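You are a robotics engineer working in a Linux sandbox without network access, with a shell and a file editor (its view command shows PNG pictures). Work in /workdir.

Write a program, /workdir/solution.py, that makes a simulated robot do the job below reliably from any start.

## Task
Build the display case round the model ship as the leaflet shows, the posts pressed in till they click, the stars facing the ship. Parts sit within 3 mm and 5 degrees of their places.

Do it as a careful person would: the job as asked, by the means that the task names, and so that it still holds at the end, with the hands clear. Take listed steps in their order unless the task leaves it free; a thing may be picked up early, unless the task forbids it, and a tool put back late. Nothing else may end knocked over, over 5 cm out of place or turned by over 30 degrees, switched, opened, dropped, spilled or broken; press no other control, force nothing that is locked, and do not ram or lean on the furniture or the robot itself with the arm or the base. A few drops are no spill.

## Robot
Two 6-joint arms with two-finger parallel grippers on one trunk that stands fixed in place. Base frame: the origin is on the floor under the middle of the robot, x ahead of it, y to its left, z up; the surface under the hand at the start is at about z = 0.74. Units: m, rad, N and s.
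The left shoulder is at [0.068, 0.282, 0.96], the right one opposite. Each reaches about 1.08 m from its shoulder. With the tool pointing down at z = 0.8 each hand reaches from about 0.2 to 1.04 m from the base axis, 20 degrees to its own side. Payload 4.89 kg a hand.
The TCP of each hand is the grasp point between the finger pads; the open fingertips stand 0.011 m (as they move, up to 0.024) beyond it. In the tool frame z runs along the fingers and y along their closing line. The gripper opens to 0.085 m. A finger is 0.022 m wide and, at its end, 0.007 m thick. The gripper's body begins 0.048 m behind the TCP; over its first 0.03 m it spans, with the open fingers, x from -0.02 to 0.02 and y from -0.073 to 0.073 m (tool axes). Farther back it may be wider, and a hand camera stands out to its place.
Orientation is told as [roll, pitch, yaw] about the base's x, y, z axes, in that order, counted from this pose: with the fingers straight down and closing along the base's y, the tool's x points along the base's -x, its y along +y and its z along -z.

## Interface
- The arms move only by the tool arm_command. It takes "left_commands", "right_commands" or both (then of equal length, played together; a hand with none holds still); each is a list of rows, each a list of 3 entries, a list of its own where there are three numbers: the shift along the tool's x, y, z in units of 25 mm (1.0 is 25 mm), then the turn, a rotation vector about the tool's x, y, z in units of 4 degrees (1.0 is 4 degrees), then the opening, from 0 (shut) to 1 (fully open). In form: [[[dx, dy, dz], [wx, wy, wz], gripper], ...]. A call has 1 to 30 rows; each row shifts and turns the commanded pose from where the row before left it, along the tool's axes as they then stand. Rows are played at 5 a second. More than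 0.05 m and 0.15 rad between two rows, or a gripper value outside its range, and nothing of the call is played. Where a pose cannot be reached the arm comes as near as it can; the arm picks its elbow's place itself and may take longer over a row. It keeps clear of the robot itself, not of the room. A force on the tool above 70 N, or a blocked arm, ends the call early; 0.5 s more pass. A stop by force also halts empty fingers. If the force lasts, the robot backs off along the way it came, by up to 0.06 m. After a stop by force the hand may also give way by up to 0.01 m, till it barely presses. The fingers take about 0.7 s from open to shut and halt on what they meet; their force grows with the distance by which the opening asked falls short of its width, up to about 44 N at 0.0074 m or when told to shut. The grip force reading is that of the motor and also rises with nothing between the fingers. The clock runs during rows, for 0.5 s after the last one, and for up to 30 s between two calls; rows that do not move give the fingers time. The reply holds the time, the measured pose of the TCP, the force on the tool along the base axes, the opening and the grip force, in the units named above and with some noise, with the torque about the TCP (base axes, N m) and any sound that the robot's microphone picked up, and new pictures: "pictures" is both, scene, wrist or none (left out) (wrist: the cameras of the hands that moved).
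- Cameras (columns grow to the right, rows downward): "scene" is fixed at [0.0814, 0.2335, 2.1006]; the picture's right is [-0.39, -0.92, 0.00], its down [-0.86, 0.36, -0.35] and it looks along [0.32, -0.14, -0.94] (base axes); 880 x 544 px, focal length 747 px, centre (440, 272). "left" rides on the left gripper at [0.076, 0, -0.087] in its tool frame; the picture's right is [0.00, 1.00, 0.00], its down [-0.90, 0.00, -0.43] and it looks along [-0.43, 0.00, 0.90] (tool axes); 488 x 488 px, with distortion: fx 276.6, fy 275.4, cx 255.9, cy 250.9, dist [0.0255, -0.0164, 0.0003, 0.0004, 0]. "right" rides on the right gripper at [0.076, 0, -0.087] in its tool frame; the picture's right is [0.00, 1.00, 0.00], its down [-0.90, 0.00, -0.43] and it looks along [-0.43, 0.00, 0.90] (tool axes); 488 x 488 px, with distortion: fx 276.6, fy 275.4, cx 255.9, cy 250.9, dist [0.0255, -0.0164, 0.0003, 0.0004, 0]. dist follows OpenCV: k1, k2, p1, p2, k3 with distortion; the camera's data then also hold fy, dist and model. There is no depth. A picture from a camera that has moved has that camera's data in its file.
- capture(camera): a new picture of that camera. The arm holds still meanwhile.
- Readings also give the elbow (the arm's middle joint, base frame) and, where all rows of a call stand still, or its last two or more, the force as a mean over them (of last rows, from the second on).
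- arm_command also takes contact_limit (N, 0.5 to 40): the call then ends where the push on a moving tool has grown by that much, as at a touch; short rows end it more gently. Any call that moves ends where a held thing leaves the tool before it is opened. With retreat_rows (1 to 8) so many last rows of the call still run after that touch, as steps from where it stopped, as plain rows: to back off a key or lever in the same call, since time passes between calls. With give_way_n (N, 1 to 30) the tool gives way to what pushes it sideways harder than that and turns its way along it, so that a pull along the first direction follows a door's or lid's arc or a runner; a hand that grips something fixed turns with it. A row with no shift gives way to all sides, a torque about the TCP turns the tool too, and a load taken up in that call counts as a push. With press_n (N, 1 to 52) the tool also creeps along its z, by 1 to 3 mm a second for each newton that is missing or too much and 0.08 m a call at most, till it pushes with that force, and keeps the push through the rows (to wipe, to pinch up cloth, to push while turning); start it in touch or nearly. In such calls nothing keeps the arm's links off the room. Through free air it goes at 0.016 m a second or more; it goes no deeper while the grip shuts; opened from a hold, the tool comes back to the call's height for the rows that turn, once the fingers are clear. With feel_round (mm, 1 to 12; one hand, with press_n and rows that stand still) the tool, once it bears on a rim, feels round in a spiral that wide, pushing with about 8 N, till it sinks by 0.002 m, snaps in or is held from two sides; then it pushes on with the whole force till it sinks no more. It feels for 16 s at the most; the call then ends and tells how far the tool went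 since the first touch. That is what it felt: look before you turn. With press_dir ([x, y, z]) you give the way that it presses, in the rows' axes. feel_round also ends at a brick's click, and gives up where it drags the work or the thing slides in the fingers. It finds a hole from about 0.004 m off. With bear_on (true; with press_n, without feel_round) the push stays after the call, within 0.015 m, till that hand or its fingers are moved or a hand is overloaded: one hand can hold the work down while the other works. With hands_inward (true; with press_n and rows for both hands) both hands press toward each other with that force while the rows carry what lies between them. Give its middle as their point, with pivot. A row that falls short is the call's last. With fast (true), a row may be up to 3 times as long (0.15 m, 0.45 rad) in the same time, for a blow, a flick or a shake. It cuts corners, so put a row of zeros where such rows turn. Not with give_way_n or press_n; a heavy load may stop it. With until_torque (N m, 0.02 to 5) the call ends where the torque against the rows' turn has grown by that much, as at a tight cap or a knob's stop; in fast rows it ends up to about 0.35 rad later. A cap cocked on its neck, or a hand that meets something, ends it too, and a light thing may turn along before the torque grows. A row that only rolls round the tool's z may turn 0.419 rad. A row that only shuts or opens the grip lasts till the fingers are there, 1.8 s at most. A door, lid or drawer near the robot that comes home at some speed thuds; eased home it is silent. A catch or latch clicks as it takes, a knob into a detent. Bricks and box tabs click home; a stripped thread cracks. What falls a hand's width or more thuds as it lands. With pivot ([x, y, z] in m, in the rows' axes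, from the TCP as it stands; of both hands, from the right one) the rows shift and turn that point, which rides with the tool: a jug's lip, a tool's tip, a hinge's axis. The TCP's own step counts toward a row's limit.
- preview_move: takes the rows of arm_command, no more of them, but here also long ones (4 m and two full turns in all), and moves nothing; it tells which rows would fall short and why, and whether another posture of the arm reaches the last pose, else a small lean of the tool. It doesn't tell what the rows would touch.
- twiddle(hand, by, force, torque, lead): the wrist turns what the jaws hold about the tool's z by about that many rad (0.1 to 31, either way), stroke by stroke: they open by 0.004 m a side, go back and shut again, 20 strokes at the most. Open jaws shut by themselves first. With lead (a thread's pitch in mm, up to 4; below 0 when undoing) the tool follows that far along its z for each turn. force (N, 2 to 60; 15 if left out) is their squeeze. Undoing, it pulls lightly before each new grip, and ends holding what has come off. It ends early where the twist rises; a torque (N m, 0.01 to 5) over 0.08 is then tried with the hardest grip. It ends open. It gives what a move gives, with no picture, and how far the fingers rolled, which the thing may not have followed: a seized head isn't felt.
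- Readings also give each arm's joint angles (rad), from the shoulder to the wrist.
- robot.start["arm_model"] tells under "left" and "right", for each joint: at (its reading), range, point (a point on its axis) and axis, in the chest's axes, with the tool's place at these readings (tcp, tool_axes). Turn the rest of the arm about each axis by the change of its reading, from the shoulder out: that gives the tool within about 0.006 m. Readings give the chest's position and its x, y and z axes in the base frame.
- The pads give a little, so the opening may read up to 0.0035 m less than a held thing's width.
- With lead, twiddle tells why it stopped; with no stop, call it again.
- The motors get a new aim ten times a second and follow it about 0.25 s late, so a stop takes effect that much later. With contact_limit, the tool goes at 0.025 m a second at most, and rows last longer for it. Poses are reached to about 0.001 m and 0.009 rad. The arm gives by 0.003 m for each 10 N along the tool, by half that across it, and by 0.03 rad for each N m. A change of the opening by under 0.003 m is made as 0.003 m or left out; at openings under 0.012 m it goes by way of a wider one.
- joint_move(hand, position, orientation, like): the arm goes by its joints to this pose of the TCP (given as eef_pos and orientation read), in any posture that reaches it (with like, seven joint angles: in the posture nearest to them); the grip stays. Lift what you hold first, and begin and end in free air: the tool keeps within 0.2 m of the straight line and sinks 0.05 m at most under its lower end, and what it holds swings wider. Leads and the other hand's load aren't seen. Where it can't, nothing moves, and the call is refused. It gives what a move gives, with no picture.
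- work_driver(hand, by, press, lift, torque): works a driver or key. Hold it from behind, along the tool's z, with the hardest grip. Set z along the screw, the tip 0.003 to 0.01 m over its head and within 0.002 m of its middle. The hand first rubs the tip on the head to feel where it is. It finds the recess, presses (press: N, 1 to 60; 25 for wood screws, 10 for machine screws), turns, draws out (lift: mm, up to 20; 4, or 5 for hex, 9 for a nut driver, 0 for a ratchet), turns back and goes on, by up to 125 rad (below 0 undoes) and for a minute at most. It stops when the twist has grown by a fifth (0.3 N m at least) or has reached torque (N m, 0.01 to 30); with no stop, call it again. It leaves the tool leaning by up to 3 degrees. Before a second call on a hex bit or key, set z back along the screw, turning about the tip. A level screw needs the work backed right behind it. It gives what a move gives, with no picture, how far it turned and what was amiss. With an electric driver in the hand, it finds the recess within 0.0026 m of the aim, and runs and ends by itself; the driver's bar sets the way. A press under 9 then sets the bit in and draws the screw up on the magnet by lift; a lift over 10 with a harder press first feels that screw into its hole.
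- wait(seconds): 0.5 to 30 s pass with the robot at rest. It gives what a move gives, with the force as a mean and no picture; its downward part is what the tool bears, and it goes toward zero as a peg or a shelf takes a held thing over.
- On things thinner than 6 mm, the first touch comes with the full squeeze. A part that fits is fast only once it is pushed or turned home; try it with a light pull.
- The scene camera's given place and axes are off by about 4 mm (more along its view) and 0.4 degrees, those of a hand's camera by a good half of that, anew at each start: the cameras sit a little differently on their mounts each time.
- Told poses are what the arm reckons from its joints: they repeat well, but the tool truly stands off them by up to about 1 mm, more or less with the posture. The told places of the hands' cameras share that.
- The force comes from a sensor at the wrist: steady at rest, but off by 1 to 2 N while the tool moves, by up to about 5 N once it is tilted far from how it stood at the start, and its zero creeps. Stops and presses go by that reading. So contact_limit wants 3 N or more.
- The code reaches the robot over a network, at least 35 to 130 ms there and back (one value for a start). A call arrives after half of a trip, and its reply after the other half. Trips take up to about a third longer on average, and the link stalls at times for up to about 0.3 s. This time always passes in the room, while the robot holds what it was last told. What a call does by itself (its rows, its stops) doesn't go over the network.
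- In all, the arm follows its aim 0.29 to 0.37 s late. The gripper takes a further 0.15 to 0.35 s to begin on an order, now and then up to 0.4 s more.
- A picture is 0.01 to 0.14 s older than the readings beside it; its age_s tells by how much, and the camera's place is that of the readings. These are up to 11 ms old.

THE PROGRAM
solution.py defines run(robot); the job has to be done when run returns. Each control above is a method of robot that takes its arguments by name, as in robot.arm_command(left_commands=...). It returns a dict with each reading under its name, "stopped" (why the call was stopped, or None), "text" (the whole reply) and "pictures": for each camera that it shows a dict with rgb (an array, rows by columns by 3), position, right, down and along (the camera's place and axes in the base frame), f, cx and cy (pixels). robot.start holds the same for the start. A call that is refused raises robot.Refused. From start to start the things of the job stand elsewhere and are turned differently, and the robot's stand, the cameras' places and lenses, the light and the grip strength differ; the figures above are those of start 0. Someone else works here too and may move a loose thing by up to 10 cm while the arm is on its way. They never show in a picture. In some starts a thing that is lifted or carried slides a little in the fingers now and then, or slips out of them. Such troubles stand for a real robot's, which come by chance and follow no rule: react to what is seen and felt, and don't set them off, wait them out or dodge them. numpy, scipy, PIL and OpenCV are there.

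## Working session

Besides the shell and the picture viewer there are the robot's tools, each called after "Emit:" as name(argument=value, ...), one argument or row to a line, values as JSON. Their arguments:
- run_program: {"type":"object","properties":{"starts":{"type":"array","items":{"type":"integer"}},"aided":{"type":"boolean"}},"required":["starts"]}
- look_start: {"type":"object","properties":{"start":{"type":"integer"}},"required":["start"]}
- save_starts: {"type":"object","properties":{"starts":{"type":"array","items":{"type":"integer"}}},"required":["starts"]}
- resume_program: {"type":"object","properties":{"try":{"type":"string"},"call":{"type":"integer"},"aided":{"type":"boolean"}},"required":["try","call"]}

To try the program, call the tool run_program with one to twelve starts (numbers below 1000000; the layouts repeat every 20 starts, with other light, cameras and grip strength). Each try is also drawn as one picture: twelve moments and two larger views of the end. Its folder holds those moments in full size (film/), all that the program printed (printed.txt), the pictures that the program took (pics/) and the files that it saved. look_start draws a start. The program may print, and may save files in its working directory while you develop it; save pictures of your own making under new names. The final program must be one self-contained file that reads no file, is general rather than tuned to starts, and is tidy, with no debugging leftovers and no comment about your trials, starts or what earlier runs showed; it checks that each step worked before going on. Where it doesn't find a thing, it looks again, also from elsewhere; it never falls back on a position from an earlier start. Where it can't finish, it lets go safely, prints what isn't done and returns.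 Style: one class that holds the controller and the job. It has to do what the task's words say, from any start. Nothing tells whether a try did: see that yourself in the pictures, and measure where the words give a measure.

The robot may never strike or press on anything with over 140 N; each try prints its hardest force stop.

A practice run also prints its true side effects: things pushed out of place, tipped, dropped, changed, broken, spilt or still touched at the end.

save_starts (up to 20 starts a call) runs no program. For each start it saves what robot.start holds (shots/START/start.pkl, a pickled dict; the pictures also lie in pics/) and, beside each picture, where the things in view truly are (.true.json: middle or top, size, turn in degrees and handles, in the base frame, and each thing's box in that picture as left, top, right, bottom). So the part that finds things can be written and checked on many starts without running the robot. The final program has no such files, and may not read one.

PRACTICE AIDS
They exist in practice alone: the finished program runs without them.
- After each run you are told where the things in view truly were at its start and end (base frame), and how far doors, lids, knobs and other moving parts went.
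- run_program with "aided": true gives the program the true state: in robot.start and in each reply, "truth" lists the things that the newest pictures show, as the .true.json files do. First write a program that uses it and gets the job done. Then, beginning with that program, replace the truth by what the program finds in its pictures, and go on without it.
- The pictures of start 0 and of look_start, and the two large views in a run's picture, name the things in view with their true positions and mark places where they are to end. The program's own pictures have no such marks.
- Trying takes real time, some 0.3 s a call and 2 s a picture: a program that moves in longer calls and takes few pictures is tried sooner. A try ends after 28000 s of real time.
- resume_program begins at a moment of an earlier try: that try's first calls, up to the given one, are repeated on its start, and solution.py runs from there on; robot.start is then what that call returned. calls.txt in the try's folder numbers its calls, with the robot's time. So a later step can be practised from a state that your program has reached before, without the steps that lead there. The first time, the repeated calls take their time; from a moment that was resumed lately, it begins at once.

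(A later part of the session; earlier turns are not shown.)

```bash
cd /workdir/runs; echo 146; grep -v press 016_start146/log.txt | awk '$1>430 && $1<610' | cut -c1-200; echo 143;  grep -v press 016_start143/log.txt | awk '$1>380 && $1<730' | grep -v LOST| cut -c1-200; echo 141;  grep -v press 016_start141/log.txt | awk '($1>345 && $1<410) || $1>680' | grep -v LOST| cut -c1-200; echo 149;  grep -v press 016_start149/log.txt | awk '($1>275 && $1<330) || ($1>430 && $1<460)' | grep -v LOST| cut -c1-200
```

```text
146
 434.3 c184 v70 FOUND back left post q 0.89 4 views, on board [72.3 58.4 27.4 -128.7 -17.9 -100.5] err [0.1 -0.6 -1.5] yaw 0.3 tilt 103.2/103
 434.3 c184 v70 == fetch back left post
 434.3 c184 v70 !! the back left post lies where no hand can take it
 434.3 c184 v70 LOST back left post [([0.89, 0.073, 0.767], -180.0, 103), ([0.678, -0.225, 0.808], -90.0, 0), ([0.678, -0.285, 0.808], -90.0, 0), ([0.678, -0.345, 0.808], -90.0, 0)]
 493.1 c206 v80 FOUND back left post q 0.78 4 views, on board [154.8 89.5 6.7 -46.4 -73.5 87.6] err [2.5 0.4 -2.0] yaw 19.2 tilt 76.7/103
 493.1 c206 v80 == fetch back left post
 507.4 c210 v81 locate back left post q 0.73 moved [0.0 -0.2 -0.1 -0.0 0.0 -1.0] err [2.5 0.6 -2.1] yaw -3.9 tilt 76.7/103
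 518.0 c217 v81 fetched back left post w [16.0] F 40.8 left lean [14.8 -28.6] yaw -164 hold [-16.3 0.0 78.2] err [2.5 1.0 -2.4] yaw 3.2 tilt 76.6/103
 528.8 c220 v82 in hand q 0.57 left lean [-1.1 -44.8] yaw -2 slid [-0.0 -0.2 -0.3 -0.0 0.0 0.0] err [0.9 -0.1 -4.4] yaw 0.5 tilt 0.1/180
 528.8 c220 v82 plinth q 0.89 moved [-0.5 0.4 0.0 0.0 0.0 -0.1]
 534.8 c223 v82 lowered True [0.1 -0.5 0.1 0.1 0.0 -1.1] F [0.9, 0.5, 0.8]
 536.3 c224 v82 let go [0.2 -0.5 0.2 0.2 -0.3 -1.1]
 548.7 c232 v82 !! the back left post was felt 14 mm off its height
 548.7 c232 v82 LOST back left post [([0.828, 0.085, 0.82], -2.0, 180), ([0.678, -0.225, 0.808], -90.0, 0), ([0.678, -0.285, 0.808], -90.0, 0), ([0.678, -0.345, 0.808], -90.0, 0)]
 603.2 c255 v92 FOUND back left post q 0.89 4 views, on board [49.6 85.6 114.7 -179.9 1.3 -0.1] err [-0.6 -0.1 -1.2] yaw 0.9 tilt 179.9/180
 603.2 c255 v92 == fetch back left post
 603.2 c255 v92 !! the back left post lies where no hand can take it
 603.2 c255 v92 LOST back left post [([0.828, 0.085, 0.82], -2.0, 180), ([0.678, -0.225, 0.808], -90.0, 0), ([0.678, -0.285, 0.808], -90.0, 0), ([0.678, -0.345, 0.808], -90.0, 0)]
143
 381.8 c177 v54 FOUND front left post q 0.49 4 views, on board [-100.7 -146.4 5.1 -68.6 65.8 62.7] err [-6.4 1.3 -9.1] yaw 10.5 tilt 88.8/98
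 381.8 c177 v54 == fetch front left post
 381.8 c177 v54 !! the front left post lies where no hand can take it
 437.8 c199 v64 FOUND front left post q 0.48 4 views, on board [-95.4 -58.5 5.4 74.4 64.3 -68.2] err [-6.7 1.4 -10.1] yaw 5.8 tilt 90.5/98
 437.8 c199 v64 == fetch front left post
 449.4 c203 v65 locate front left post q 0.10 moved [0.0 -0.0 -0.0 -0.0 -0.0 0.0] err [-6.7 1.4 -10.1] yaw 5.8 tilt 90.5/98
 449.4 c203 v65 !! the front left post is not where it was
 507.1 c226 v75 FOUND front left post q 0.47 4 views, on board [-100.8 -145.9 5.3 -1.1 122.6 123.6] err [-6.4 1.8 -9.4] yaw -0.8 tilt 89.4/98
 507.1 c226 v75 == fetch front left post
 507.1 c226 v75 !! the front left post lies where no hand can take it
 563.7 c248 v85 FOUND front left post q 0.46 4 views, on board [-100.7 -143.5 5.1 -1.9 121.9 123.4] err [-6.3 4.2 -9.3] yaw -0.9 tilt 89.1/98
 563.7 c248 v85 == fetch front left post
 563.7 c248 v85 !! the front left post lies where no hand can take it
 619.6 c270 v95 FOUND front left post q 0.62 4 views, on board [-95.0 -57.2 7.8 73.5 45.4 -57.1] err [-5.9 3.1 -1.1] yaw -18.6 tilt 81.9/98
 619.6 c270 v95 == fetch front left post
 631.4 c274 v96 locate front left post q 0.51 moved [0.1 -0.0 -0.2 -0.0 -0.0 0.1] err [-5.9 3.3 -1.2] yaw -18.5 tilt 81.9/98
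 642.2 c281 v96 fetched front left post w [15.9] F 41.6 right lean [36.5 -20.6] yaw -84 hold [-18.1 -0.0 80.7] err [0.3 2.1 -2.2] yaw -0.8 tilt 82.5/97
 649.4 c283 v97 in hand q 0.59 right lean [-1.3 -45.5] yaw -2 slid [0.0 0.1 -1.0 0.0 -0.1 -0.0] err [2.6 -0.2 -3.6] yaw 0.4 tilt 0.1/179
 649.4 c283 v97 plinth q 0.94 moved [0.3 0.4 0.0 0.0 0.0 -0.1]
 656.4 c287 v97 lowered True [0.4 0.3 0.6 0.0 0.0 -1.3] F [3.2, -0.3, 4.6]
 657.8 c288 v97 let go [0.1 0.3 0.5 -0.1 -0.0 -1.4]
 669.9 c296 v97 !! the front left post was felt 14 mm off its height
 724.2 c319 v107 FOUND front left post q 0.93 4 views, on board [-62.5 86.8 115.0 179.9 -2.2 -0.0] err [0.5 0.5 -0.1] yaw 0.5 tilt 180.0/180
 724.2 c319 v107 == fetch front left post
 724.2 c319 v107 !! the front left post lies where no hand can take it
141
 347.5 c154 v45 FOUND front left post q 0.83 4 views, on board [-149.2 -8.7 7.5 27.3 107.0 104.5] err [1.6 -1.1 -0.6] yaw -0.2 tilt 89.6/90
 347.5 c154 v45 == fetch front left post
 347.5 c154 v45 !! no clear way
 347.5 c154 v45 == fetch front left post
 347.5 c154 v45 !! no clear way
 347.5 c154 v45 == fetch front left post
 347.5 c154 v45 !! no clear way
 347.5 c154 v45 == fetch front left post
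 347.5 c154 v45 !! no clear way
 347.5 c154 v45 == fetch front left post
 358.4 c157 v46 locate front left post q 0.84 moved [-0.5 0.3 -0.2 -0.1 -0.1 -0.5] err [1.2 -1.0 -0.1] yaw 4.4 tilt 89.5/90
 369.4 c164 v46 fetched front left post w [16.0] F 40.7 right lean [-27.6 11.9] yaw 54 hold [-20.0 0.0 56.8] err [1.0 0.2 -0.8] yaw 5.3 tilt 89.4/90
 376.8 c166 v47 in hand q 0.72 right lean [-0.4 -59.9] yaw 0 slid [-0.0 0.1 -0.9 0.0 0.0 -0.0] err [2.0 -0.0 -0.9] yaw 0.8 tilt 0.3/1
 376.8 c166 v47 plinth q 0.71 moved [1.3 -1.6 0.0 0.0 0.0 -0.1]
 384.6 c171 v47 lowered False [0.2 0.2 9.8 0.1 -0.2 -0.1] F [1.8, 3.1, 1.3]
 386.4 c172 v47 !! the front left post did not go in
 389.2 c174 v48 in hand q 0.68 right lean [-0.1 -59.6] yaw -0 slid [-0.1 0.0 0.2 -0.0 0.0 -0.0] err [1.3 -1.0 -1.0] yaw 0.9 tilt 0.4/1
 389.2 c174 v48 plinth q 0.63 moved [0.0 -0.6 -0.0 0.0 0.0 0.0]
 681.8 c300 v82 FOUND front right post q 0.73 4 views, on board [-44.4 -146.4 7.6 -78.4 -57.0 65.5] err [-0.3 -1.3 -0.8] yaw 0.5 tilt 89.9/90
 681.8 c300 v82 == fetch front right post
 691.0 c303 v83 locate front right post q 0.63 moved [-0.1 -0.0 -0.1 -0.0 0.1 0.2] err [-0.2 -1.4 -0.8] yaw -0.4 tilt 89.9/90
 702.5 c310 v83   heard None stopped in row 4 (right hand): the held thing left the tool; the commanded pose is now the measured one tcp [649.4 -126.6 801.0]
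 702.5 c310 v83 !! the front right post slipped out of the fingers
 760.5 c333 v93 FOUND front right post q 0.75 4 views, on board [-47.3 -149.5 7.6 -77.4 -57.3 62.1] err [0.1 -1.2 -0.8] yaw 0.8 tilt 90.0/90
 760.5 c333 v93 == fetch front right post
 770.0 c336 v94 locate front right post q 0.58 moved [-0.0 -0.1 0.4 0.0 -0.1 1.5] err [-0.3 -1.2 -0.9] yaw 2.3 tilt 90.1/90
 782.2 c343 v94 fetched front right post w [16.0] F 40.9 right lean [-11.3 -28.3] yaw -12 hold [22.8 0.0 86.7] err [-0.5 -0.4 -1.9] yaw 1.4 tilt 90.2/90
 784.5 c344 v94   heard None stopped in row 5 (right hand): the held thing left the tool; the commanded pose is now the measured one tcp [647.6 -127.7 923.8]
 784.5 c344 v94 !! the front right post slipped out of the fingers
 841.7 c367 v104 FOUND front right post q 0.73 4 views, on board [-66.2 -133.3 7.6 4.0 -90.1 7.8] err [-0.6 -0.9 -0.9] yaw 3.3 tilt 90.1/90
 841.7 c367 v104 == fetch front right post
 850.4 c370 v105 locate front right post q 0.70 moved [0.3 0.2 -0.0 0.0 -0.3 -1.1] err [-0.6 -0.7 -0.8] yaw 17.9 tilt 90.4/90
 859.2 c375 v105 fetched front right post w [16.0] F 41.0 right lean [5.0 -45.2] yaw 8 hold [18.7 0.0 79.9] err [-0.6 -0.7 -0.5] yaw 12.9 tilt 90.3/90
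 867.8 c377 v106 in hand q 0.62 right lean [44.8 -0.2] yaw -90 slid [0.2 0.1 -1.8 -0.0 -0.1 -0.0] err [0.3 0.3 -1.1] yaw 0.7 tilt 0.1/0
 867.8 c377 v106 plinth q 0.83 moved [-0.1 1.1 -0.0 0.0 0.0 0.2]
 872.1 c379 v106 lowered False [-0.2 -0.2 9.2 -0.1 -0.1 -0.2] F [0.9, -0.2, 0.1]
 873.9 c380 v106 !! the front right post did not go in
 876.7 c382 v107 in hand q 0.65 right lean [44.7 -0.2] yaw -90 slid [0.1 0.1 0.3 -0.0 -0.0 -0.0] err [0.1 -0.2 -1.0] yaw 0.7 tilt 0.2/0
 876.7 c382 v107 plinth q 0.83 moved [0.3 0.6 0.0 0.0 0.0 0.1]
 883.0 c385 v107 lowered True [-0.4 -0.0 0.7 -0.0 -0.0 -0.3] F [1.6, -0.3, 2.0]
 884.6 c386 v107 let go [-0.4 -0.0 0.7 -0.0 0.2 -0.3]
 906.2 c400 v107   heard snap None tcp [716.1 -86.3 891.2]
 915.4 c404 v108 plinth q 0.87 moved [-0.3 -0.0 0.0 0.0 0.0 0.1]
 915.4 c404 v108 locate front right post q 0.74 moved [0.2 -0.4 -0.3 -0.1 -0.1 0.6] err [0.9 -1.4 -0.7] yaw 1.7 tilt 0.1/0
 915.4 c404 v108 locate ship q 0.83 moved [-0.1 0.5 2.1 0.3 -0.1 -0.3] err [-0.8 -0.5 1.1] yaw 0.7 tilt 0.3/0
149
 277.9 c130 v42 FOUND back left post q 0.79 4 views, on board [-121.7 -102.2 10.7 -77.6 2.9 -54.5] err [1.5 -1.0 0.7] yaw -2.1 tilt 74.1/74
 277.9 c130 v42 == fetch back left post
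 285.6 c133 v43 locate back left post q 0.79 moved [-0.1 -0.0 0.0 0.0 -0.0 0.3] err [1.5 -1.0 0.8] yaw 32.5 tilt 74.1/74
 294.1 c138 v43 fetched back left post w [16.0] F 41.6 left lean [-38.2 -0.2] yaw 40 hold [-13.6 -0.0 75.5] err [0.4 0.1 0.1] yaw 34.7 tilt 74.1/73
 300.8 c140 v44 in hand q 0.76 left lean [0.3 -45.1] yaw -0 slid [-0.0 -0.1 -0.3 -0.0 0.0 0.0] err [0.4 -0.0 0.5] yaw 1.1 tilt 0.3/2
 300.8 c140 v44 plinth q 0.89 moved [0.5 0.2 0.0 0.0 0.0 0.0]
 306.1 c143 v44 lowered False [-0.6 -0.3 10.8 0.3 0.0 -0.1] F [-0.2, 0.8, -2.2]
 307.8 c144 v44 !! the back left post did not go in
 310.5 c146 v45 in hand q 0.82 left lean [0.5 -45.0] yaw 1 slid [-0.0 -0.0 -0.0 -0.0 0.0 0.0] err [0.9 -0.2 0.2] yaw 0.7 tilt 0.2/1
 310.5 c146 v45 plinth q 0.89 moved [0.5 0.3 -0.0 0.0 0.0 -0.1]
 434.3 c198 v55 FOUND front left post q 0.74 2 views, on board [-74.5 164.4 9.6 40.9 -86.0 56.2] err [3.1 1.9 1.1] yaw 0.5 tilt 90.2/90
 434.3 c198 v55 == fetch front left post
 440.4 c201 v56 locate front left post q 0.53 moved [-0.4 -0.0 1.2 -0.0 -0.0 0.0] err [2.6 0.8 0.7] yaw 0.7 tilt 90.2/90
 450.4 c207 v56 fetched front left post w [16.0] F 42.1 right lean [21.9 -23.3] yaw 64 hold [22.4 -0.0 74.6] err [1.7 1.7 -0.8] yaw 0.7 tilt 90.2/90
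 452.6 c208 v56   heard thud stopped in row 7 (right hand): the held thing left the tool; the commanded pose is now the measured one tcp [667.5 96.8 909.4]
 452.6 c208 v56 !! the front left post slipped out of the fingers
```

```bash
cd /workdir/dev; wc -l src/*.py; cat src/10_head.py src/20_see.py
```

```text
  344 src/10_head.py
  161 src/20_see.py
  154 src/30_move.py
  305 src/40_find.py
  225 src/50_job.py
 1189 total
"""Builds the display case round the model ship: ship, posts, starry panel, clear panels, cover.

Things are found by laying edge models of them over the pictures. Each hand first feels the plinth's height and
fits its camera to it. Every part is looked at before it is taken and again over its place, is lowered by touch,
and is checked once it is let go. A part that has been moved or has slipped out is searched for and taken again.
Poses are 4 x 4 matrices in m; the models are drawn in mm.
"""
import functools
import itertools

import cv2
import numpy as np
from numpy.linalg import inv, norm
from scipy.optimize import linear_sum_assignment
from scipy.spatial import ConvexHull
from scipy.spatial.transform import Rotation

MM, DEG = 0.001, np.pi / 180
MM_DEG = np.repeat([MM, DEG], 3)
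HANDS = ('left', 'right')
DOWN = np.diag([-1.0, 1.0, -1.0, 1.0])  # the tool with its fingers down and its camera toward the robot
HERE = np.eye(4)
STILL = [0.0, 0.0, 0.0]
CORNERS = ((1, 1), (-1, 1), (1, -1), (-1, -1))
TABLE = 0.74  # rough height; the hands measure it
HALF_WIDTH = 0.6  # the table stands in a corner: the arms stay within its width
LINK_RADIUS = 0.065
FULL_OPENING = 0.085
GIVE = 0.53 * MM  # how far the arm's aim sinks under the tool for each newton of push
CELL = 0.003
GRID = np.mgrid[0.26:1.14:CELL, -HALF_WIDTH:HALF_WIDTH:CELL, 0:1].transpose(1, 2, 3, 0)[:, :, 0]


# ----- Poses -----

def pose(x=0.0, y=0.0, z=0.0, yaw=0.0, pitch=0.0, roll=0.0):
    T = np.eye(4)
    T[:3, :3], T[:3, 3] = Rotation.from_euler('xyz', [roll, pitch, yaw]).as_matrix(), (x, y, z)
    return T


def step(twist):
    """The pose that a shift and a rotation vector make; also for an array of them."""
    twist = np.array(twist, float)
    T = np.tile(HERE, (*twist.shape[:-1], 1, 1))
    T[..., :3, :3], T[..., :3, 3] = Rotation.from_rotvec(twist[..., 3:]).as_matrix(), twist[..., :3]
    return T


def twist_of(T):
    return np.r_[T[:3, 3], Rotation.from_matrix(T[:3, :3]).as_rotvec()]


def apply(T, points):
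    return np.asarray(points) @ T[:3, :3].T + T[:3, 3]


def shifted(T, x=0.0, y=0.0, z=0.0):
    """The pose moved along the base's axes."""
    T = T.copy()
    T[:3, 3] += x, y, z
    return T


def at_height(T, z):
    return shifted(T, z=z - T[2, 3])


def heading(tool):
    """A tool's turn about the vertical; also for an array of tool poses."""
    T = tool @ DOWN
    return np.arctan2(T[..., 1, 0] - T[..., 0, 1], T[..., 0, 0] + T[..., 1, 1])


def lean(tool):
    """The level rotation vector by which a tool leans after its turn about the vertical."""
    return twist_of(tool @ DOWN @ pose(yaw=-heading(tool)))[3:]


def effort(tools):
    """How awkward tool poses are: it grows with their lean and their turn, to the left a little more."""
    return (np.arccos(np.clip(-tools[..., 2, 2], -1, 1)) / DEG) ** 2 / 60 + 3 * np.abs(heading(tools) + 0.1)


def blend(a, b, shares):
    """Tool poses between two others; they never turn through the back, where the wrist ends."""
    start, end = (np.r_[T[:3, 3], lean(T), STILL, 0, 0, heading(T)] for T in (a, b))
    between = start + np.multiply.outer(shares, end - start)
    return step(between[:, :6]) @ step(between[:, 6:]) @ DOWN


def line(corners, stride, turn):
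    """Tool poses along straight legs, at most stride (m) and turn (rad) apart; the first corner is left out."""
    poses = []
    for a, b in zip(corners, corners[1:]):
        angle = abs(heading(b) - heading(a)) + norm(lean(b) - lean(a))
        count = np.ceil(max(norm((b - a)[:3, 3]) / stride, angle / turn, 1e-6))
        poses += list(blend(a, b, np.arange(1, count + 1) / count))
    return poses


def distinct(features, radius, count):
    """The indices of the first so many rows that are more than a radius apart."""
    free, chosen = np.ones(len(features), bool), []
    while free.any() and len(chosen) < count:
        chosen.append(free.argmax())
        free &= norm(features - features[chosen[-1]], axis=1) > radius
    return chosen


# ----- Models -----

def box(x0, x1, y0, y1, z0, z1):
    return [(x, y, z) for x in (x0, x1) for y in (y0, y1) for z in (z0, z1)]


def prism(outline, y0, y1):
    return [(x, y, z) for x, z in outline for y in (y0, y1)]


def slope(x0, x1, y0, y1, z0):
    return prism([(x0, z0), (x0, z0 + 1.7), (x1, z0 + 9.6), (x1, z0)], y0, y1)


def ring(x, y, z, radius, count):
    return [(x + radius * np.cos(a), y + radius * np.sin(a), z) for a in np.arange(count) * 2 * np.pi / count]


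def oblong(half_x, half_y, z):
    return [(half_x * a, half_y * b, z) for a, b in ((1, 1), (-1, 1), (-1, -1), (1, -1))]


def model(solids=(), clear=(), marks=(), piece=10, faint=12.0, channels=np.eye(3)):
    """Face planes, edges and short edge pieces of convex solids, each given by its corners in mm.

    Clear solids hide nothing and show all their edges; marks are mere outlines. An edge counts as seen
    where the picture, mixed by channels, changes across it by about faint or more.
    """
    hulls, edges = [], []
    for corners, opaque in [(c, True) for c in solids] + [(c, False) for c in clear]:
        corners = np.unique(np.array(corners, float), axis=0)
        planes = np.unique(ConvexHull(corners).equations.round(5) + 0.0, axis=0)
        hulls.append(planes * [1, 1, 1, MM])
        on = np.abs(corners @ planes[:, :3].T + planes[:, 3]) < 0.02
        for i, j in itertools.combinations(range(len(planes)), 2):
            ends = corners[on[:, i] & on[:, j]]
            if len(ends) == 2:
                edges.append((*ends, planes[i, :3] * opaque, planes[j, :3] * opaque))
    for outline in marks:
        edges += [(a, b, STILL, STILL) for a, b in zip(np.array(outline), np.roll(outline, 1, 0))]
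    pieces = []
    for a, b, n1, n2 in edges:
        count = int(np.ceil(norm(b - a) / piece))
        pieces += [((a + (b - a) * (k + 0.5) / count) * MM, (b - a) / count / 2 * MM, n1, n2) for k in range(count)]
    faces = max(map(len, hulls), default=1)
    hulls = np.reshape([np.resize(planes, (faces, 4)) for planes in hulls], (-1, faces, 4))
    wires = np.array(edges)[:, :2] * MM
    return dict(zip(('mid', 'half', 'n1', 'n2'), np.transpose(pieces, (1, 0, 2))), solids=solids, wires=wires,
                hulls=hulls, opaque=hulls[:len(solids)], low=wires.min((0, 1)), high=wires.max((0, 1)),
                channels=channels / faint)


def pierced(hulls, starts, ends, margin=0.0):
    """Which straight lines run through any of some convex hulls, these grown by a margin."""
    near, far = (hulls[..., :3] @ points.T + hulls[..., 3:] - margin for points in (starts, ends))
    cross = near / np.where(near == far, 1e-9, near - far)
    enter = np.where(near > 0, np.where(far < 0, cross, 2), 0).max(1)
    leave = np.where((far > 0) & (near <= 0), cross, 1).min(1)
    return (enter < leave).any(0)


def crosses(wires, thing, margin):
    """Whether any of some straight lines comes within a margin of a thing (model, pose)."""
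    shape, wires = thing[0], apply(inv(thing[1]), wires)
    wires = wires[np.all((wires.max(1) > shape['low'] - margin) & (wires.min(1) < shape['high'] + margin), axis=1)]
    return len(wires) > 0 and pierced(shape['hulls'], wires[:, 0], wires[:, 1], margin).any()


def collide(first, second, margin):
    return any(crosses(apply(T, shape['wires']), other, margin) for (shape, T), other in ((first, second), (second, first)))


def fingertips(width):
    """How far the fingertips stand beyond the TCP at an opening, in m."""
    return (23.5 - 12.5 * min(max(width, 0) / FULL_OPENING, 1) ** 2.5) * MM


@functools.lru_cache(None)
def gripper_model(width_mm, whole):
    """Fingers, links and palm in the tool frame; whole adds the camera and the wrist."""
    half, tip = width_mm / 2, fingertips(width_mm * MM) / MM
    solids = [box(-22, 22, -45, 45, -100, -46)]
    for s in (1, -1):
        solids.append(box(-11, 11, s * half, s * (half + 7), tip - 38, tip))
        solids.append(box(-8, 8, s * half, s * (half + 11), tip - 8, tip - 8)
                      + box(-12, 12, s * half, s * (half + 14), tip - 32, tip - 32))
        solids.append(box(-20, 20, s * half, s * (half + 24), tip - 33, tip - 33)
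                      + box(-20, 20, s * min(half, 20), s * (50 + 0.6 * half), -75, -75))
    if whole:
        solids += [box(-60, 102, -38, 38, -125, -70), box(-50, 50, -50, 50, -300, -100)]
    return model(solids)


# ----- The things of the job; x points to the back of the table, y to the left -----

RACKS = [pose(x * MM, 225 * MM) for x in (-75, -25, 25, 75)]
HOLDERS = [pose(-100 * MM, y * MM, 16 * MM) for y in (-165, -225, -285, -345)]
RAILS = pose(50 * MM, -250 * MM, 10 * MM)
FORECOURT = pose(-0.21, 0.02, -0.009, 90 * DEG)  # the table in front of the board
ROUND_THE_RACKS = [[], [(-0.2, 0.39, 0)], [(0, 0.45, 0), (-0.2, 0.39, 0)]]  # low ways to the forecourt

BOARD = model([box(x + s * 2.1, x + s * 10, 185, 265, 0, 23.5) for x in (-75, -25, 25, 75) for s in (1, -1)]
              + [box(-115, -85, y - 15, y + 15, 0, 16) for y in (-165, -225, -285, -345)]
              + [box(-20, 120, y - 5, y + 5, 0, 9.6) for y in (-205, -295)], marks=[oblong(144, 414, 0)], piece=15)
TABLE_TOP = model([box(-500, 500, -700, 700, -60, -9), box(-150, 150, -420, 420, -9, 0)], piece=20)
LEAFLET = model([prism([(157, -9), (298, 256), (352, -9)], -212, 212)], piece=20)
PLINTH = model([box(-72, 72, -102, 102, -24, 0), box(-6, 6, -9, 9, 0, 18), box(-2.5, 2.5, -6, 6, 18, 27)])
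PLINTH_RIM = model(marks=[oblong(72, 102, -1.5)], faint=6, channels=np.array([[-1.0], [2.0], [-1.0]]))
SHIP = model([slope(-56.3, -32.3, -8, 8, 0), box(-32.3, 39.7, -8, 8, 0, 9.6), slope(-32.3, -16.3, -8, 8, 9.6),
              box(-16.3, 23.7, -8, 8, 9.6, 19.2), box(23.7, 39.7, -8, 8, 9.6, 19.2),
              slope(-16.3, -0.3, -8, 8, 19.2), box(-0.3, 23.7, -8, 8, 19.2, 28.8)]
             + [slope(-24.3, -8.3, s * 24, s * 40, 0) for s in (1, -1)]
             + [box(-8.3, 39.7, s * 24, s * 40, 0, 9.6) for s in (1, -1)]
             + [box(-0.3, 23.7, s * 8, s * 32, 9.6, 12.8) for s in (1, -1)], piece=8)
POST = model([box(a * 1.6, a * 8, b * 1.6, b * 8, 0, 87.7) + box(a * 3.3, a * 8, b * 3.3, b * 8, 91, 91)
              for a, b in CORNERS] + [box(-3, 3, -3, 3, 0, 88), box(-5, 5, -5, 5, -12, 0),
                                      box(-1.8, 1.8, -1.8, 1.8, 88, 95) + [(0, 0, 100)]])
COVER = model([ring(0, 0, 4, 11.1, 16) + ring(0, 0, 25.3, 11.1, 16)], [box(-68, 68, -98, 98, 0, 3)],
              [ring(56 * a, 86 * b, 3, 2.9, 8) for a, b in CORNERS], piece=15, faint=4)

# Coloured spots (colour, weight, place in mm) that a thing is first searched by; the best score is 1.
SHIP_SPOTS = [('red', 0.25, (12, 0, 29)), ('red', 0.25, (-16, 32, 6)), ('red', 0.25, (-16, -32, 6)),
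              ('blue', 0.25, (-8, 0, 25))]
PLINTH_SPOTS = [('green', weight / 16, (a * u * (72 + margin), b * v * (102 + margin), 0))
                for weight, margin in ((1, 10), (-1, -10))
                for a, b in CORNERS for u, v in ((1, 0.25), (1, 0.75), (0.25, 1), (0.75, 1))]
PLANET = np.array([[-1.5, -45, 60]]) * MM  # on the starry side of the starry panel

HALF_TURN = pose(yaw=np.pi)
PANEL_TURNS = [HERE, HALF_TURN, pose(z=0.09, roll=np.pi), pose(z=0.09, pitch=np.pi)]


def holds(width, spots, yaws, pitches, rolls=(0,), depths=(0,)):
    """Tool poses on a part, and their costs: the fingertips lie some depth beyond a spot and the tool leans
    about that (mm and degrees). The first spot, yaw and depth are the best."""
    costs, tools = [], []
    for (i, spot), (j, yaw), (k, depth), pitch, roll in itertools.product(
            enumerate(spots), enumerate(yaws), enumerate(depths), pitches, rolls):
        costs.append(4 * i + j + 4 * k + 3 * abs(roll))
        tools.append(pose(*np.multiply(spot, MM), yaw * DEG) @ DOWN @ pose(pitch=pitch * DEG, roll=roll * DEG)
                     @ pose(z=depth * MM - fingertips(width)))
    return np.array(costs), np.array(tools)


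# What is known of each kind of part:
#   body: half the size of the box that it is searched by when it has fallen, in mm
#   turns: the turns that leave it the same
#   holds, width, opening: the ways to grip it, its width there, the opening to come with
#   looks: where it is looked at from, as shifts of the grip along the tool's axes
#   loose, slide: how far it may be off where it waits, and in the fingers (mm and degrees, as for fit)
#   play: how far it can slide down before it leaves the fingers
#   depth, slack: how deep it goes into its place, and how far over that it may stop and still have gone in
#   top, gap: a point on its top for the fingertips to push on, and their opening for that
#   forces: the pushes, in N, that are tried in turn to get it home
SHIP_KIND = dict(
    shape=SHIP, turns=[HERE], width=0.016, opening=0.034, looks=[(0, 0, -0.11), (0, 0, -0.04)],
    holds=holds(0.016, [(0, 0, 15.2), (-13, 0, 15.2), (-13, 0, 18.2), (-28, 0, 9.2)], (0, 180), range(-40, 41, 8),
                range(-24, 25, 6)),
    loose=(4, 4, 3, 4, 4, 4), slide=(2, 0.5, 3, 3, 3, 0.5), play=0.015, depth=0.009, slack=0.005,
    top=(0.006, 0, 0.0305), gap=0.0, forces=(8,))
POST_KIND = dict(
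    shape=POST, body=(8, 8, 45.5), turns=[pose(yaw=k * np.pi / 2) for k in range(4)],
    width=0.016, opening=0.038, looks=[(0, 0, -0.055)],
    holds=holds(0.016, [(0, 0, 62), (0, 0, 74), (0, 0, 45)], (0,), range(-90, 91, 15), depths=(4.3, 0, -2)),
    loose=(1.5, 1.5, 0.5, 0.3, 0.3, 1), slide=(0.3, 0.2, 5, 0.1, 0.5, 0.2), play=0.033, depth=0.012, slack=0.005,
    top=(0, 0, 0.091), gap=0.007, forces=(8, 14, 20, 26, 33, 41, 50))
COVER_KIND = dict(
    shape=COVER, body=(68, 98, 1.5), turns=[HERE, HALF_TURN], width=0.022, opening=0.047, looks=[(0, 0, -0.05)],
    holds=holds(0.022, [(0, 0, 7), (0, 0, 12)], (0, 45, -45, 90, -90), range(-45, 46, 15)),
    loose=(3, 3, 0.5, 0.2, 0.2, 2), slide=(0.7, 0.2, 1.5, 0.2, 1, 1), play=0.02, depth=0.01, slack=0.004,
    top=(0, 0, 0.0253), gap=0.0, forces=(5,))


def panel_kind(half, clear=True):
    plate = [box(-1.5, 1.5, -half, half, 0, 90)]
    spots = [(0, 0, 52.5), (0, 0, 68)] + [(0, s * (half - inset), z)
                                          for inset, z in ((28, 62), (24, 45), (15, 75)) for s in (1, -1)]
    return dict(
        shape=model(clear=plate, piece=15, faint=4) if clear else model(plate, piece=15, faint=6),
        body=(1.5, half, 45), turns=PANEL_TURNS if clear else [HERE], width=0.003, opening=0.023,
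        looks=[(0, 0.045, -0.06)], holds=holds(0.003, spots, (-90, 90), range(-90, 91, 15)),
        loose=(0.7, 2, 0.3, 0.1, 0.5, 0.3), slide=None, play=0.032, depth=0.1, slack=0.025,
        top=(0, 0, 0.09), gap=0.0, forces=(5,))


# The parts in the leaflet's order, with the hand that takes each and its place on the plinth.
PARTS = {
    'ship': dict(SHIP_KIND, hand='left', place=pose(0, 0, 0.018, 90 * DEG)),
    'back left post': dict(POST_KIND, hand='left', place=pose(0.056, 0.086)),
    'front left post': dict(POST_KIND, hand='right', place=pose(-0.056, 0.086)),
    'back right post': dict(POST_KIND, hand='right', place=pose(0.056, -0.086)),
    'front right post': dict(POST_KIND, hand='right', place=pose(-0.056, -0.086)),
    'starry panel': dict(panel_kind(82, clear=False), hand='left', place=pose(0.056, 0)),
    'right panel': dict(panel_kind(52), hand='left', place=pose(0, -0.086, yaw=90 * DEG)),
    'left panel': dict(panel_kind(52), hand='left', place=pose(0, 0.086, yaw=90 * DEG)),
    'front panel': dict(panel_kind(82), hand='left', place=pose(-0.056, 0)),
    'cover': dict(COVER_KIND, hand='right', place=pose(0, 0, 0.091)),
}
POSTS = [name for name in PARTS if name.endswith('post')]
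PANELS = [name for name in PARTS if name.endswith('panel')]
SHAPES = dict({name: part['shape'] for name, part in PARTS.items()}, board=BOARD, plinth=PLINTH)

PARKED = {'left': pose(0.42, 0.33, 1.03) @ DOWN, 'right': pose(0.42, -0.36, 1.03) @ DOWN}
OVERHEAD = TABLE + 0.21  # a height of the tool that clears all things on the board
LOOKOUTS = [(0.62, 0), (0.62, 0.3), (0.62, -0.3), (0.42, 0.15), (0.42, -0.15), (0.8, 0.35), (0.8, -0.35)]
STATIONS = [(-0.02, 0, 0), (-0.05, 0.1, 0), (-0.12, 0, 0), (-0.05, -0.1, 0), (-0.03, 0, 70), (-0.03, 0, -70)]
CLOSE_STATIONS = [(0, 0, -100), (0, 0, -35), (0, 0, 35), (0, 0, 100)]  # x, y and yaw of the tool about a place
ATTEMPTS = 14


class CaseBuilder:
    """Drives the two arms and does the job. A step that fails raises RuntimeError and is tried again."""

    def __init__(self, robot):
        self.robot = robot
        self.reading = robot.start
        self.level = dict.fromkeys(HANDS, 0.0)  # added to each arm's told height, so that both agree at the plinth
        self.aim = {hand: self.tool(hand) for hand in HANDS}
        self.opening = dict.fromkeys(HANDS, FULL_OPENING)
        self.mount = {name: inv(self.carrier(name)) @ self.told_camera(picture)
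                      for name, picture in robot.start['pictures'].items()}
        self.hand = 'left'  # the hand at work; the other one is parked
        self.held = None  # name of the part in that hand
        self.grasp = None  # that part's pose in the tool frame
        self.at = {}  # poses of the things found, but for the held one
        self.lost = {}  # last poses of the things that have to be searched for
        self.sightings = {}  # close views of the parts that were found again
        self.stand = {}  # where each part can be set down, in the board's frame
        self.home = set()  # the parts that were heard or felt to go home
        self.done = set()  # those that were also seen in their places
        self.fumbles = 0  # how often in a row a part could not be taken
        self.tries = 0  # how often the held part has been brought to its place
        self.clicked = False
        self.random = np.random.default_rng(0)
    # ----- Pictures and model fitting -----

    @staticmethod
    def told_camera(picture):
        T = np.eye(4)
        T[:3, :3] = Rotation.from_matrix(np.c_[picture['right'], picture['down'], picture['along']]).as_matrix()
        T[:3, 3] = picture['position']
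        return T

    def carrier(self, camera):
        return self.tool(camera) if camera in HANDS else HERE

    def view_of(self, camera, picture):
        view = dict(camera=camera, carrier=self.carrier(camera), rgb=picture['rgb'].astype(np.float32), screens=[],
                    focal=np.array([picture['f'], picture.get('fy', picture['f'])]),
                    centre=np.array([picture['cx'], picture['cy']]), dist=np.array(picture.get('dist', np.zeros(5))))
        r, g, b = np.log(cv2.GaussianBlur(view['rgb'], (0, 0), 0.7) + 10).transpose(2, 0, 1)
        view.update(green=np.minimum(g - r - 0.15, g - b + 0.15) / 0.15, red=(r - np.maximum(g, b) - 0.7) / 0.4,
                    blue=(b - np.maximum(r, g) - 0.28) / 0.25, warm=r - b)
        if camera in HANDS:
            view['screens'].append((gripper_model(round(self.width(camera) / MM), False), view['carrier']))
        return view

    def look(self, camera=None):
        """A picture from the working hand once it has come to rest, or from another camera."""
        if camera:
            return self.view_of(camera, self.robot.capture(camera=camera)['pictures'][camera])
        self.command(self.rest(2), pictures='wrist')
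        return self.view_of(self.hand, self.reading['pictures'].get(self.hand)
                            or self.robot.capture(camera=self.hand)['pictures'][self.hand])

    def camera(self, view):
        return view['carrier'] @ self.mount[view['camera']]

    @staticmethod
    def pixels(view, local):
        depth = np.maximum(local[..., 2], 0.005)
        x, y = np.clip(local[..., 0] / depth, -1.5, 1.5), np.clip(local[..., 1] / depth, -1.5, 1.5)
        k1, k2, p1, p2, k3 = view['dist']
        r2 = x * x + y * y
        gain = 1 + r2 * (k1 + r2 * (k2 + r2 * k3))
        bent = np.stack([x * gain + 2 * p1 * x * y + p2 * (r2 + 2 * x * x),
                         y * gain + p1 * (r2 + 2 * y * y) + 2 * p2 * x * y], -1)
        return bent * view['focal'] + view['centre']

    def project(self, view, points):
        return self.pixels(view, apply(inv(self.camera(view)), points))

    def sample(self, view, image, points):
        """The values of an image made from the view at points of the room; zero outside it."""
        uv = np.rint(self.project(view, points)).astype(int) + 1
        padded = np.pad(image, [(1, 1), (1, 1)] + [(0, 0)] * (image.ndim - 2))
        return padded[np.clip(uv[..., 1], 0, len(padded) - 1), np.clip(uv[..., 0], 0, padded.shape[1] - 1)]

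    def in_sight(self, view, points, screens=()):
        """Which points are inside the picture and behind none of the screens (model, pose)."""
        uv = self.project(view, points)
        free = np.all((uv > 3) & (uv < np.array(view['rgb'].shape[1::-1]) - 4), axis=-1)
        eye = self.camera(view)[None, :3, 3]
        for shape, T in [*view['screens'], *screens]:
            free[free] = ~pierced(shape['opaque'], apply(inv(T), points[free]), apply(inv(T), eye))
        return free

    def edges(self, view, shape, T, screens, pivot, reach):
        """A model's visible edge pieces: how sharply the picture changes across each, within reach pixels,
        and how far each moves in the picture as the model moves about the pivot or the camera on its mount."""
        camera = self.camera(view)
        to_eye = apply(inv(T), camera[:3, 3]) - shape['mid']
        to_eye /= norm(to_eye, axis=1, keepdims=True)
        n1, n2 = shape['n1'], shape['n2']
        face1, face2 = (to_eye * n1).sum(1) >= 0, (to_eye * n2).sum(1) >= 0
        keep = np.where((n1 * n2).sum(1) > 0.85, face1 != face2, face1 | face2)
        probe = shape['mid'] + 0.15 * MM * (n1 + n2) + 0.5 * MM * to_eye
        probes = apply(T, probe[keep] + np.array([0.8, 0, -0.8])[:, None, None] * shape['half'][keep])
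        keep[keep] = self.in_sight(view, probes, screens).all(0)
        local = apply(inv(camera) @ T, shape['mid'][keep])
        along = shape['half'][keep] @ (inv(camera) @ T)[:3, :3].T
        tangent = (self.pixels(view, local + along) - self.pixels(view, local - along)) / 2
        length = norm(tangent, axis=1)
        local, tangent, length = (a[length > 0.8] for a in (local, tangent, length))
        if not len(local):
            return None
        uv, normal = self.pixels(view, local), tangent[:, ::-1] * [1, -1] / length[:, None]
        grid = (uv[:, None, None] + np.linspace(-0.8, 0.8, 7)[:, None, None] * tangent[:, None, None]
                + np.arange(-reach - 1, reach + 1.1, 0.5)[:, None] * normal[:, None, None])
        colour = cv2.remap(view['rgb'], grid.reshape(len(uv), -1, 2).astype(np.float32), None, cv2.INTER_LINEAR,
                           borderMode=cv2.BORDER_REPLICATE).reshape(len(uv), 7, -1, 3).mean(1)
        change = (colour[:, 4:] + colour[:, 3:-1] - colour[:, 1:-3] - colour[:, :-4]) / 2
        pull = np.stack([((self.pixels(view, local + 1e-5 * e) - uv) * normal).sum(1) / 1e-5 for e in np.eye(3)], 1)
        to_pivot = inv(pivot) @ camera
        arm, turned = apply(to_pivot, local), pull @ to_pivot[:3, :3].T
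        return dict(sharp=norm(change @ shape['channels'], axis=-1), weight=np.minimum(length / 4, 1),
                    moves=np.c_[turned, np.cross(arm, turned), -pull, -np.cross(local, pull)], uv=uv, tangent=tangent)

    def gather(self, views, group, T, screens, pivot, reach):
        members = [(shape, T @ within) for shape, within in group]
        found = [self.edges(view, *member, [*members, *screens], pivot, reach) for view in views for member in members]
        found = [e for e in found if e]
        return {key: np.concatenate([e[key] for e in found]) for key in found[0]} if found else None

    @staticmethod
    def peaks(sharp, width):
        """Offset (pixels) and height of the likeliest edge in each profile."""
        left, here, right = sharp[:, :-2], sharp[:, 1:-1], sharp[:, 2:]
        offset = (np.arange(here.shape[1]) - here.shape[1] // 2
                  + 0.5 * (right - left) / np.maximum(2 * here - left - right, 1e-6)) / 2
        merit = np.where((here >= left) & (here > right), np.sqrt(here) * np.exp(-0.5 * (offset / width) ** 2), 0)
        best = np.arange(len(sharp)), merit.argmax(1)
        return np.where(merit[best] > 0, offset[best], 9), np.where(merit[best] > 0, here[best], 0)

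    def support(self, group, T, views, screens):
        """The share of a group's visible edges that the pictures bear out."""
        e = self.gather(views, group, T, screens, T, 12)
        if e is None:
            return 0.0
        miss, height = self.peaks(e['sharp'], 1.0)
        grain = np.quantile(e['sharp'], 0.25)
        return e['weight'] @ ((np.abs(miss) < 1.1) & (height > max(0.5, 2.8 * grain))) / (e['weight'].sum() + 2)

    def fit(self, group, guess, views, spread, screens=(), pivot=None, mount_spread=(0,) * 6):
        """Moves a group [(model, pose in the group)] till its edges lie on those of the pictures.

        spread tells how far the guess may be off, in mm along and degrees about the pivot's axes; with
        mount_spread the camera's mount is fitted too. Returns the pose and its support.
        """
        sigma = np.r_[spread * MM_DEG, mount_spread * MM_DEG]
        offset = HERE if pivot is None else inv(guess) @ pivot
        T, state = guess, np.zeros(12)
        for scales, width in (((1, 0.5, 0.25, 0.1), 0), ((0.5, 0.2, 0.08), 0), ((), 1.5), ((), 1), ((), 0.7), ((), 0.7)):
            e = self.gather(views, group, T, screens, T @ offset, 24 if scales else 4)
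            if e is None:
                return guess, 0.0
            moves, change = e['moves'] * sigma, np.zeros(12)
            merit = e['sharp'] / (e['sharp'] + 1) * e['weight'][:, None] / e['weight'].sum()
            for scale in scales:
                trials = change + np.r_[np.zeros((1, 12)), self.random.normal(0, scale, (500, 12))] * (sigma > 0)
                columns = np.clip(np.rint(2 * trials @ moves.T + 48), 0, 96).astype(int)
                score = merit[np.arange(len(merit)), columns].sum(1) - 0.004 * ((state + trials) ** 2).sum(1)
                change = trials[score.argmax()]
            if width:
                miss, height = self.peaks(e['sharp'], width)
                trust = 2 * e['weight'] * height ** 2 / (height ** 2 + 1)
                for _ in range(5):
                    w = trust / (1 + ((miss - moves @ change) / (0.6 * width)) ** 2) ** 2
                    change = np.linalg.solve(moves.T * w @ moves + np.eye(12), moves.T @ (w * miss) - state)
            state += change
            T = T @ offset @ step((change * sigma)[:6]) @ inv(offset)
            self.mount[views[0]['camera']] = self.mount[views[0]['camera']] @ step((change * sigma)[6:])
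        return T, self.support(group, T, views, screens)

    def things(self, *leave_out):
        """(model, pose) of all that has been found and isn't in the hand."""
        return [(SHAPES[name], T) for name, T in self.at.items() if name not in leave_out]

    def screens(self, *leave_out):
        held = self.held and self.held not in leave_out
        return self.things(*leave_out) + ([(SHAPES[self.held], self.held_pose())] if held else [])

    def fit_thing(self, name, guess, views, spread, pivot=None):
        return self.fit([(SHAPES[name], HERE)], guess, views, spread, self.screens(name), pivot)
```

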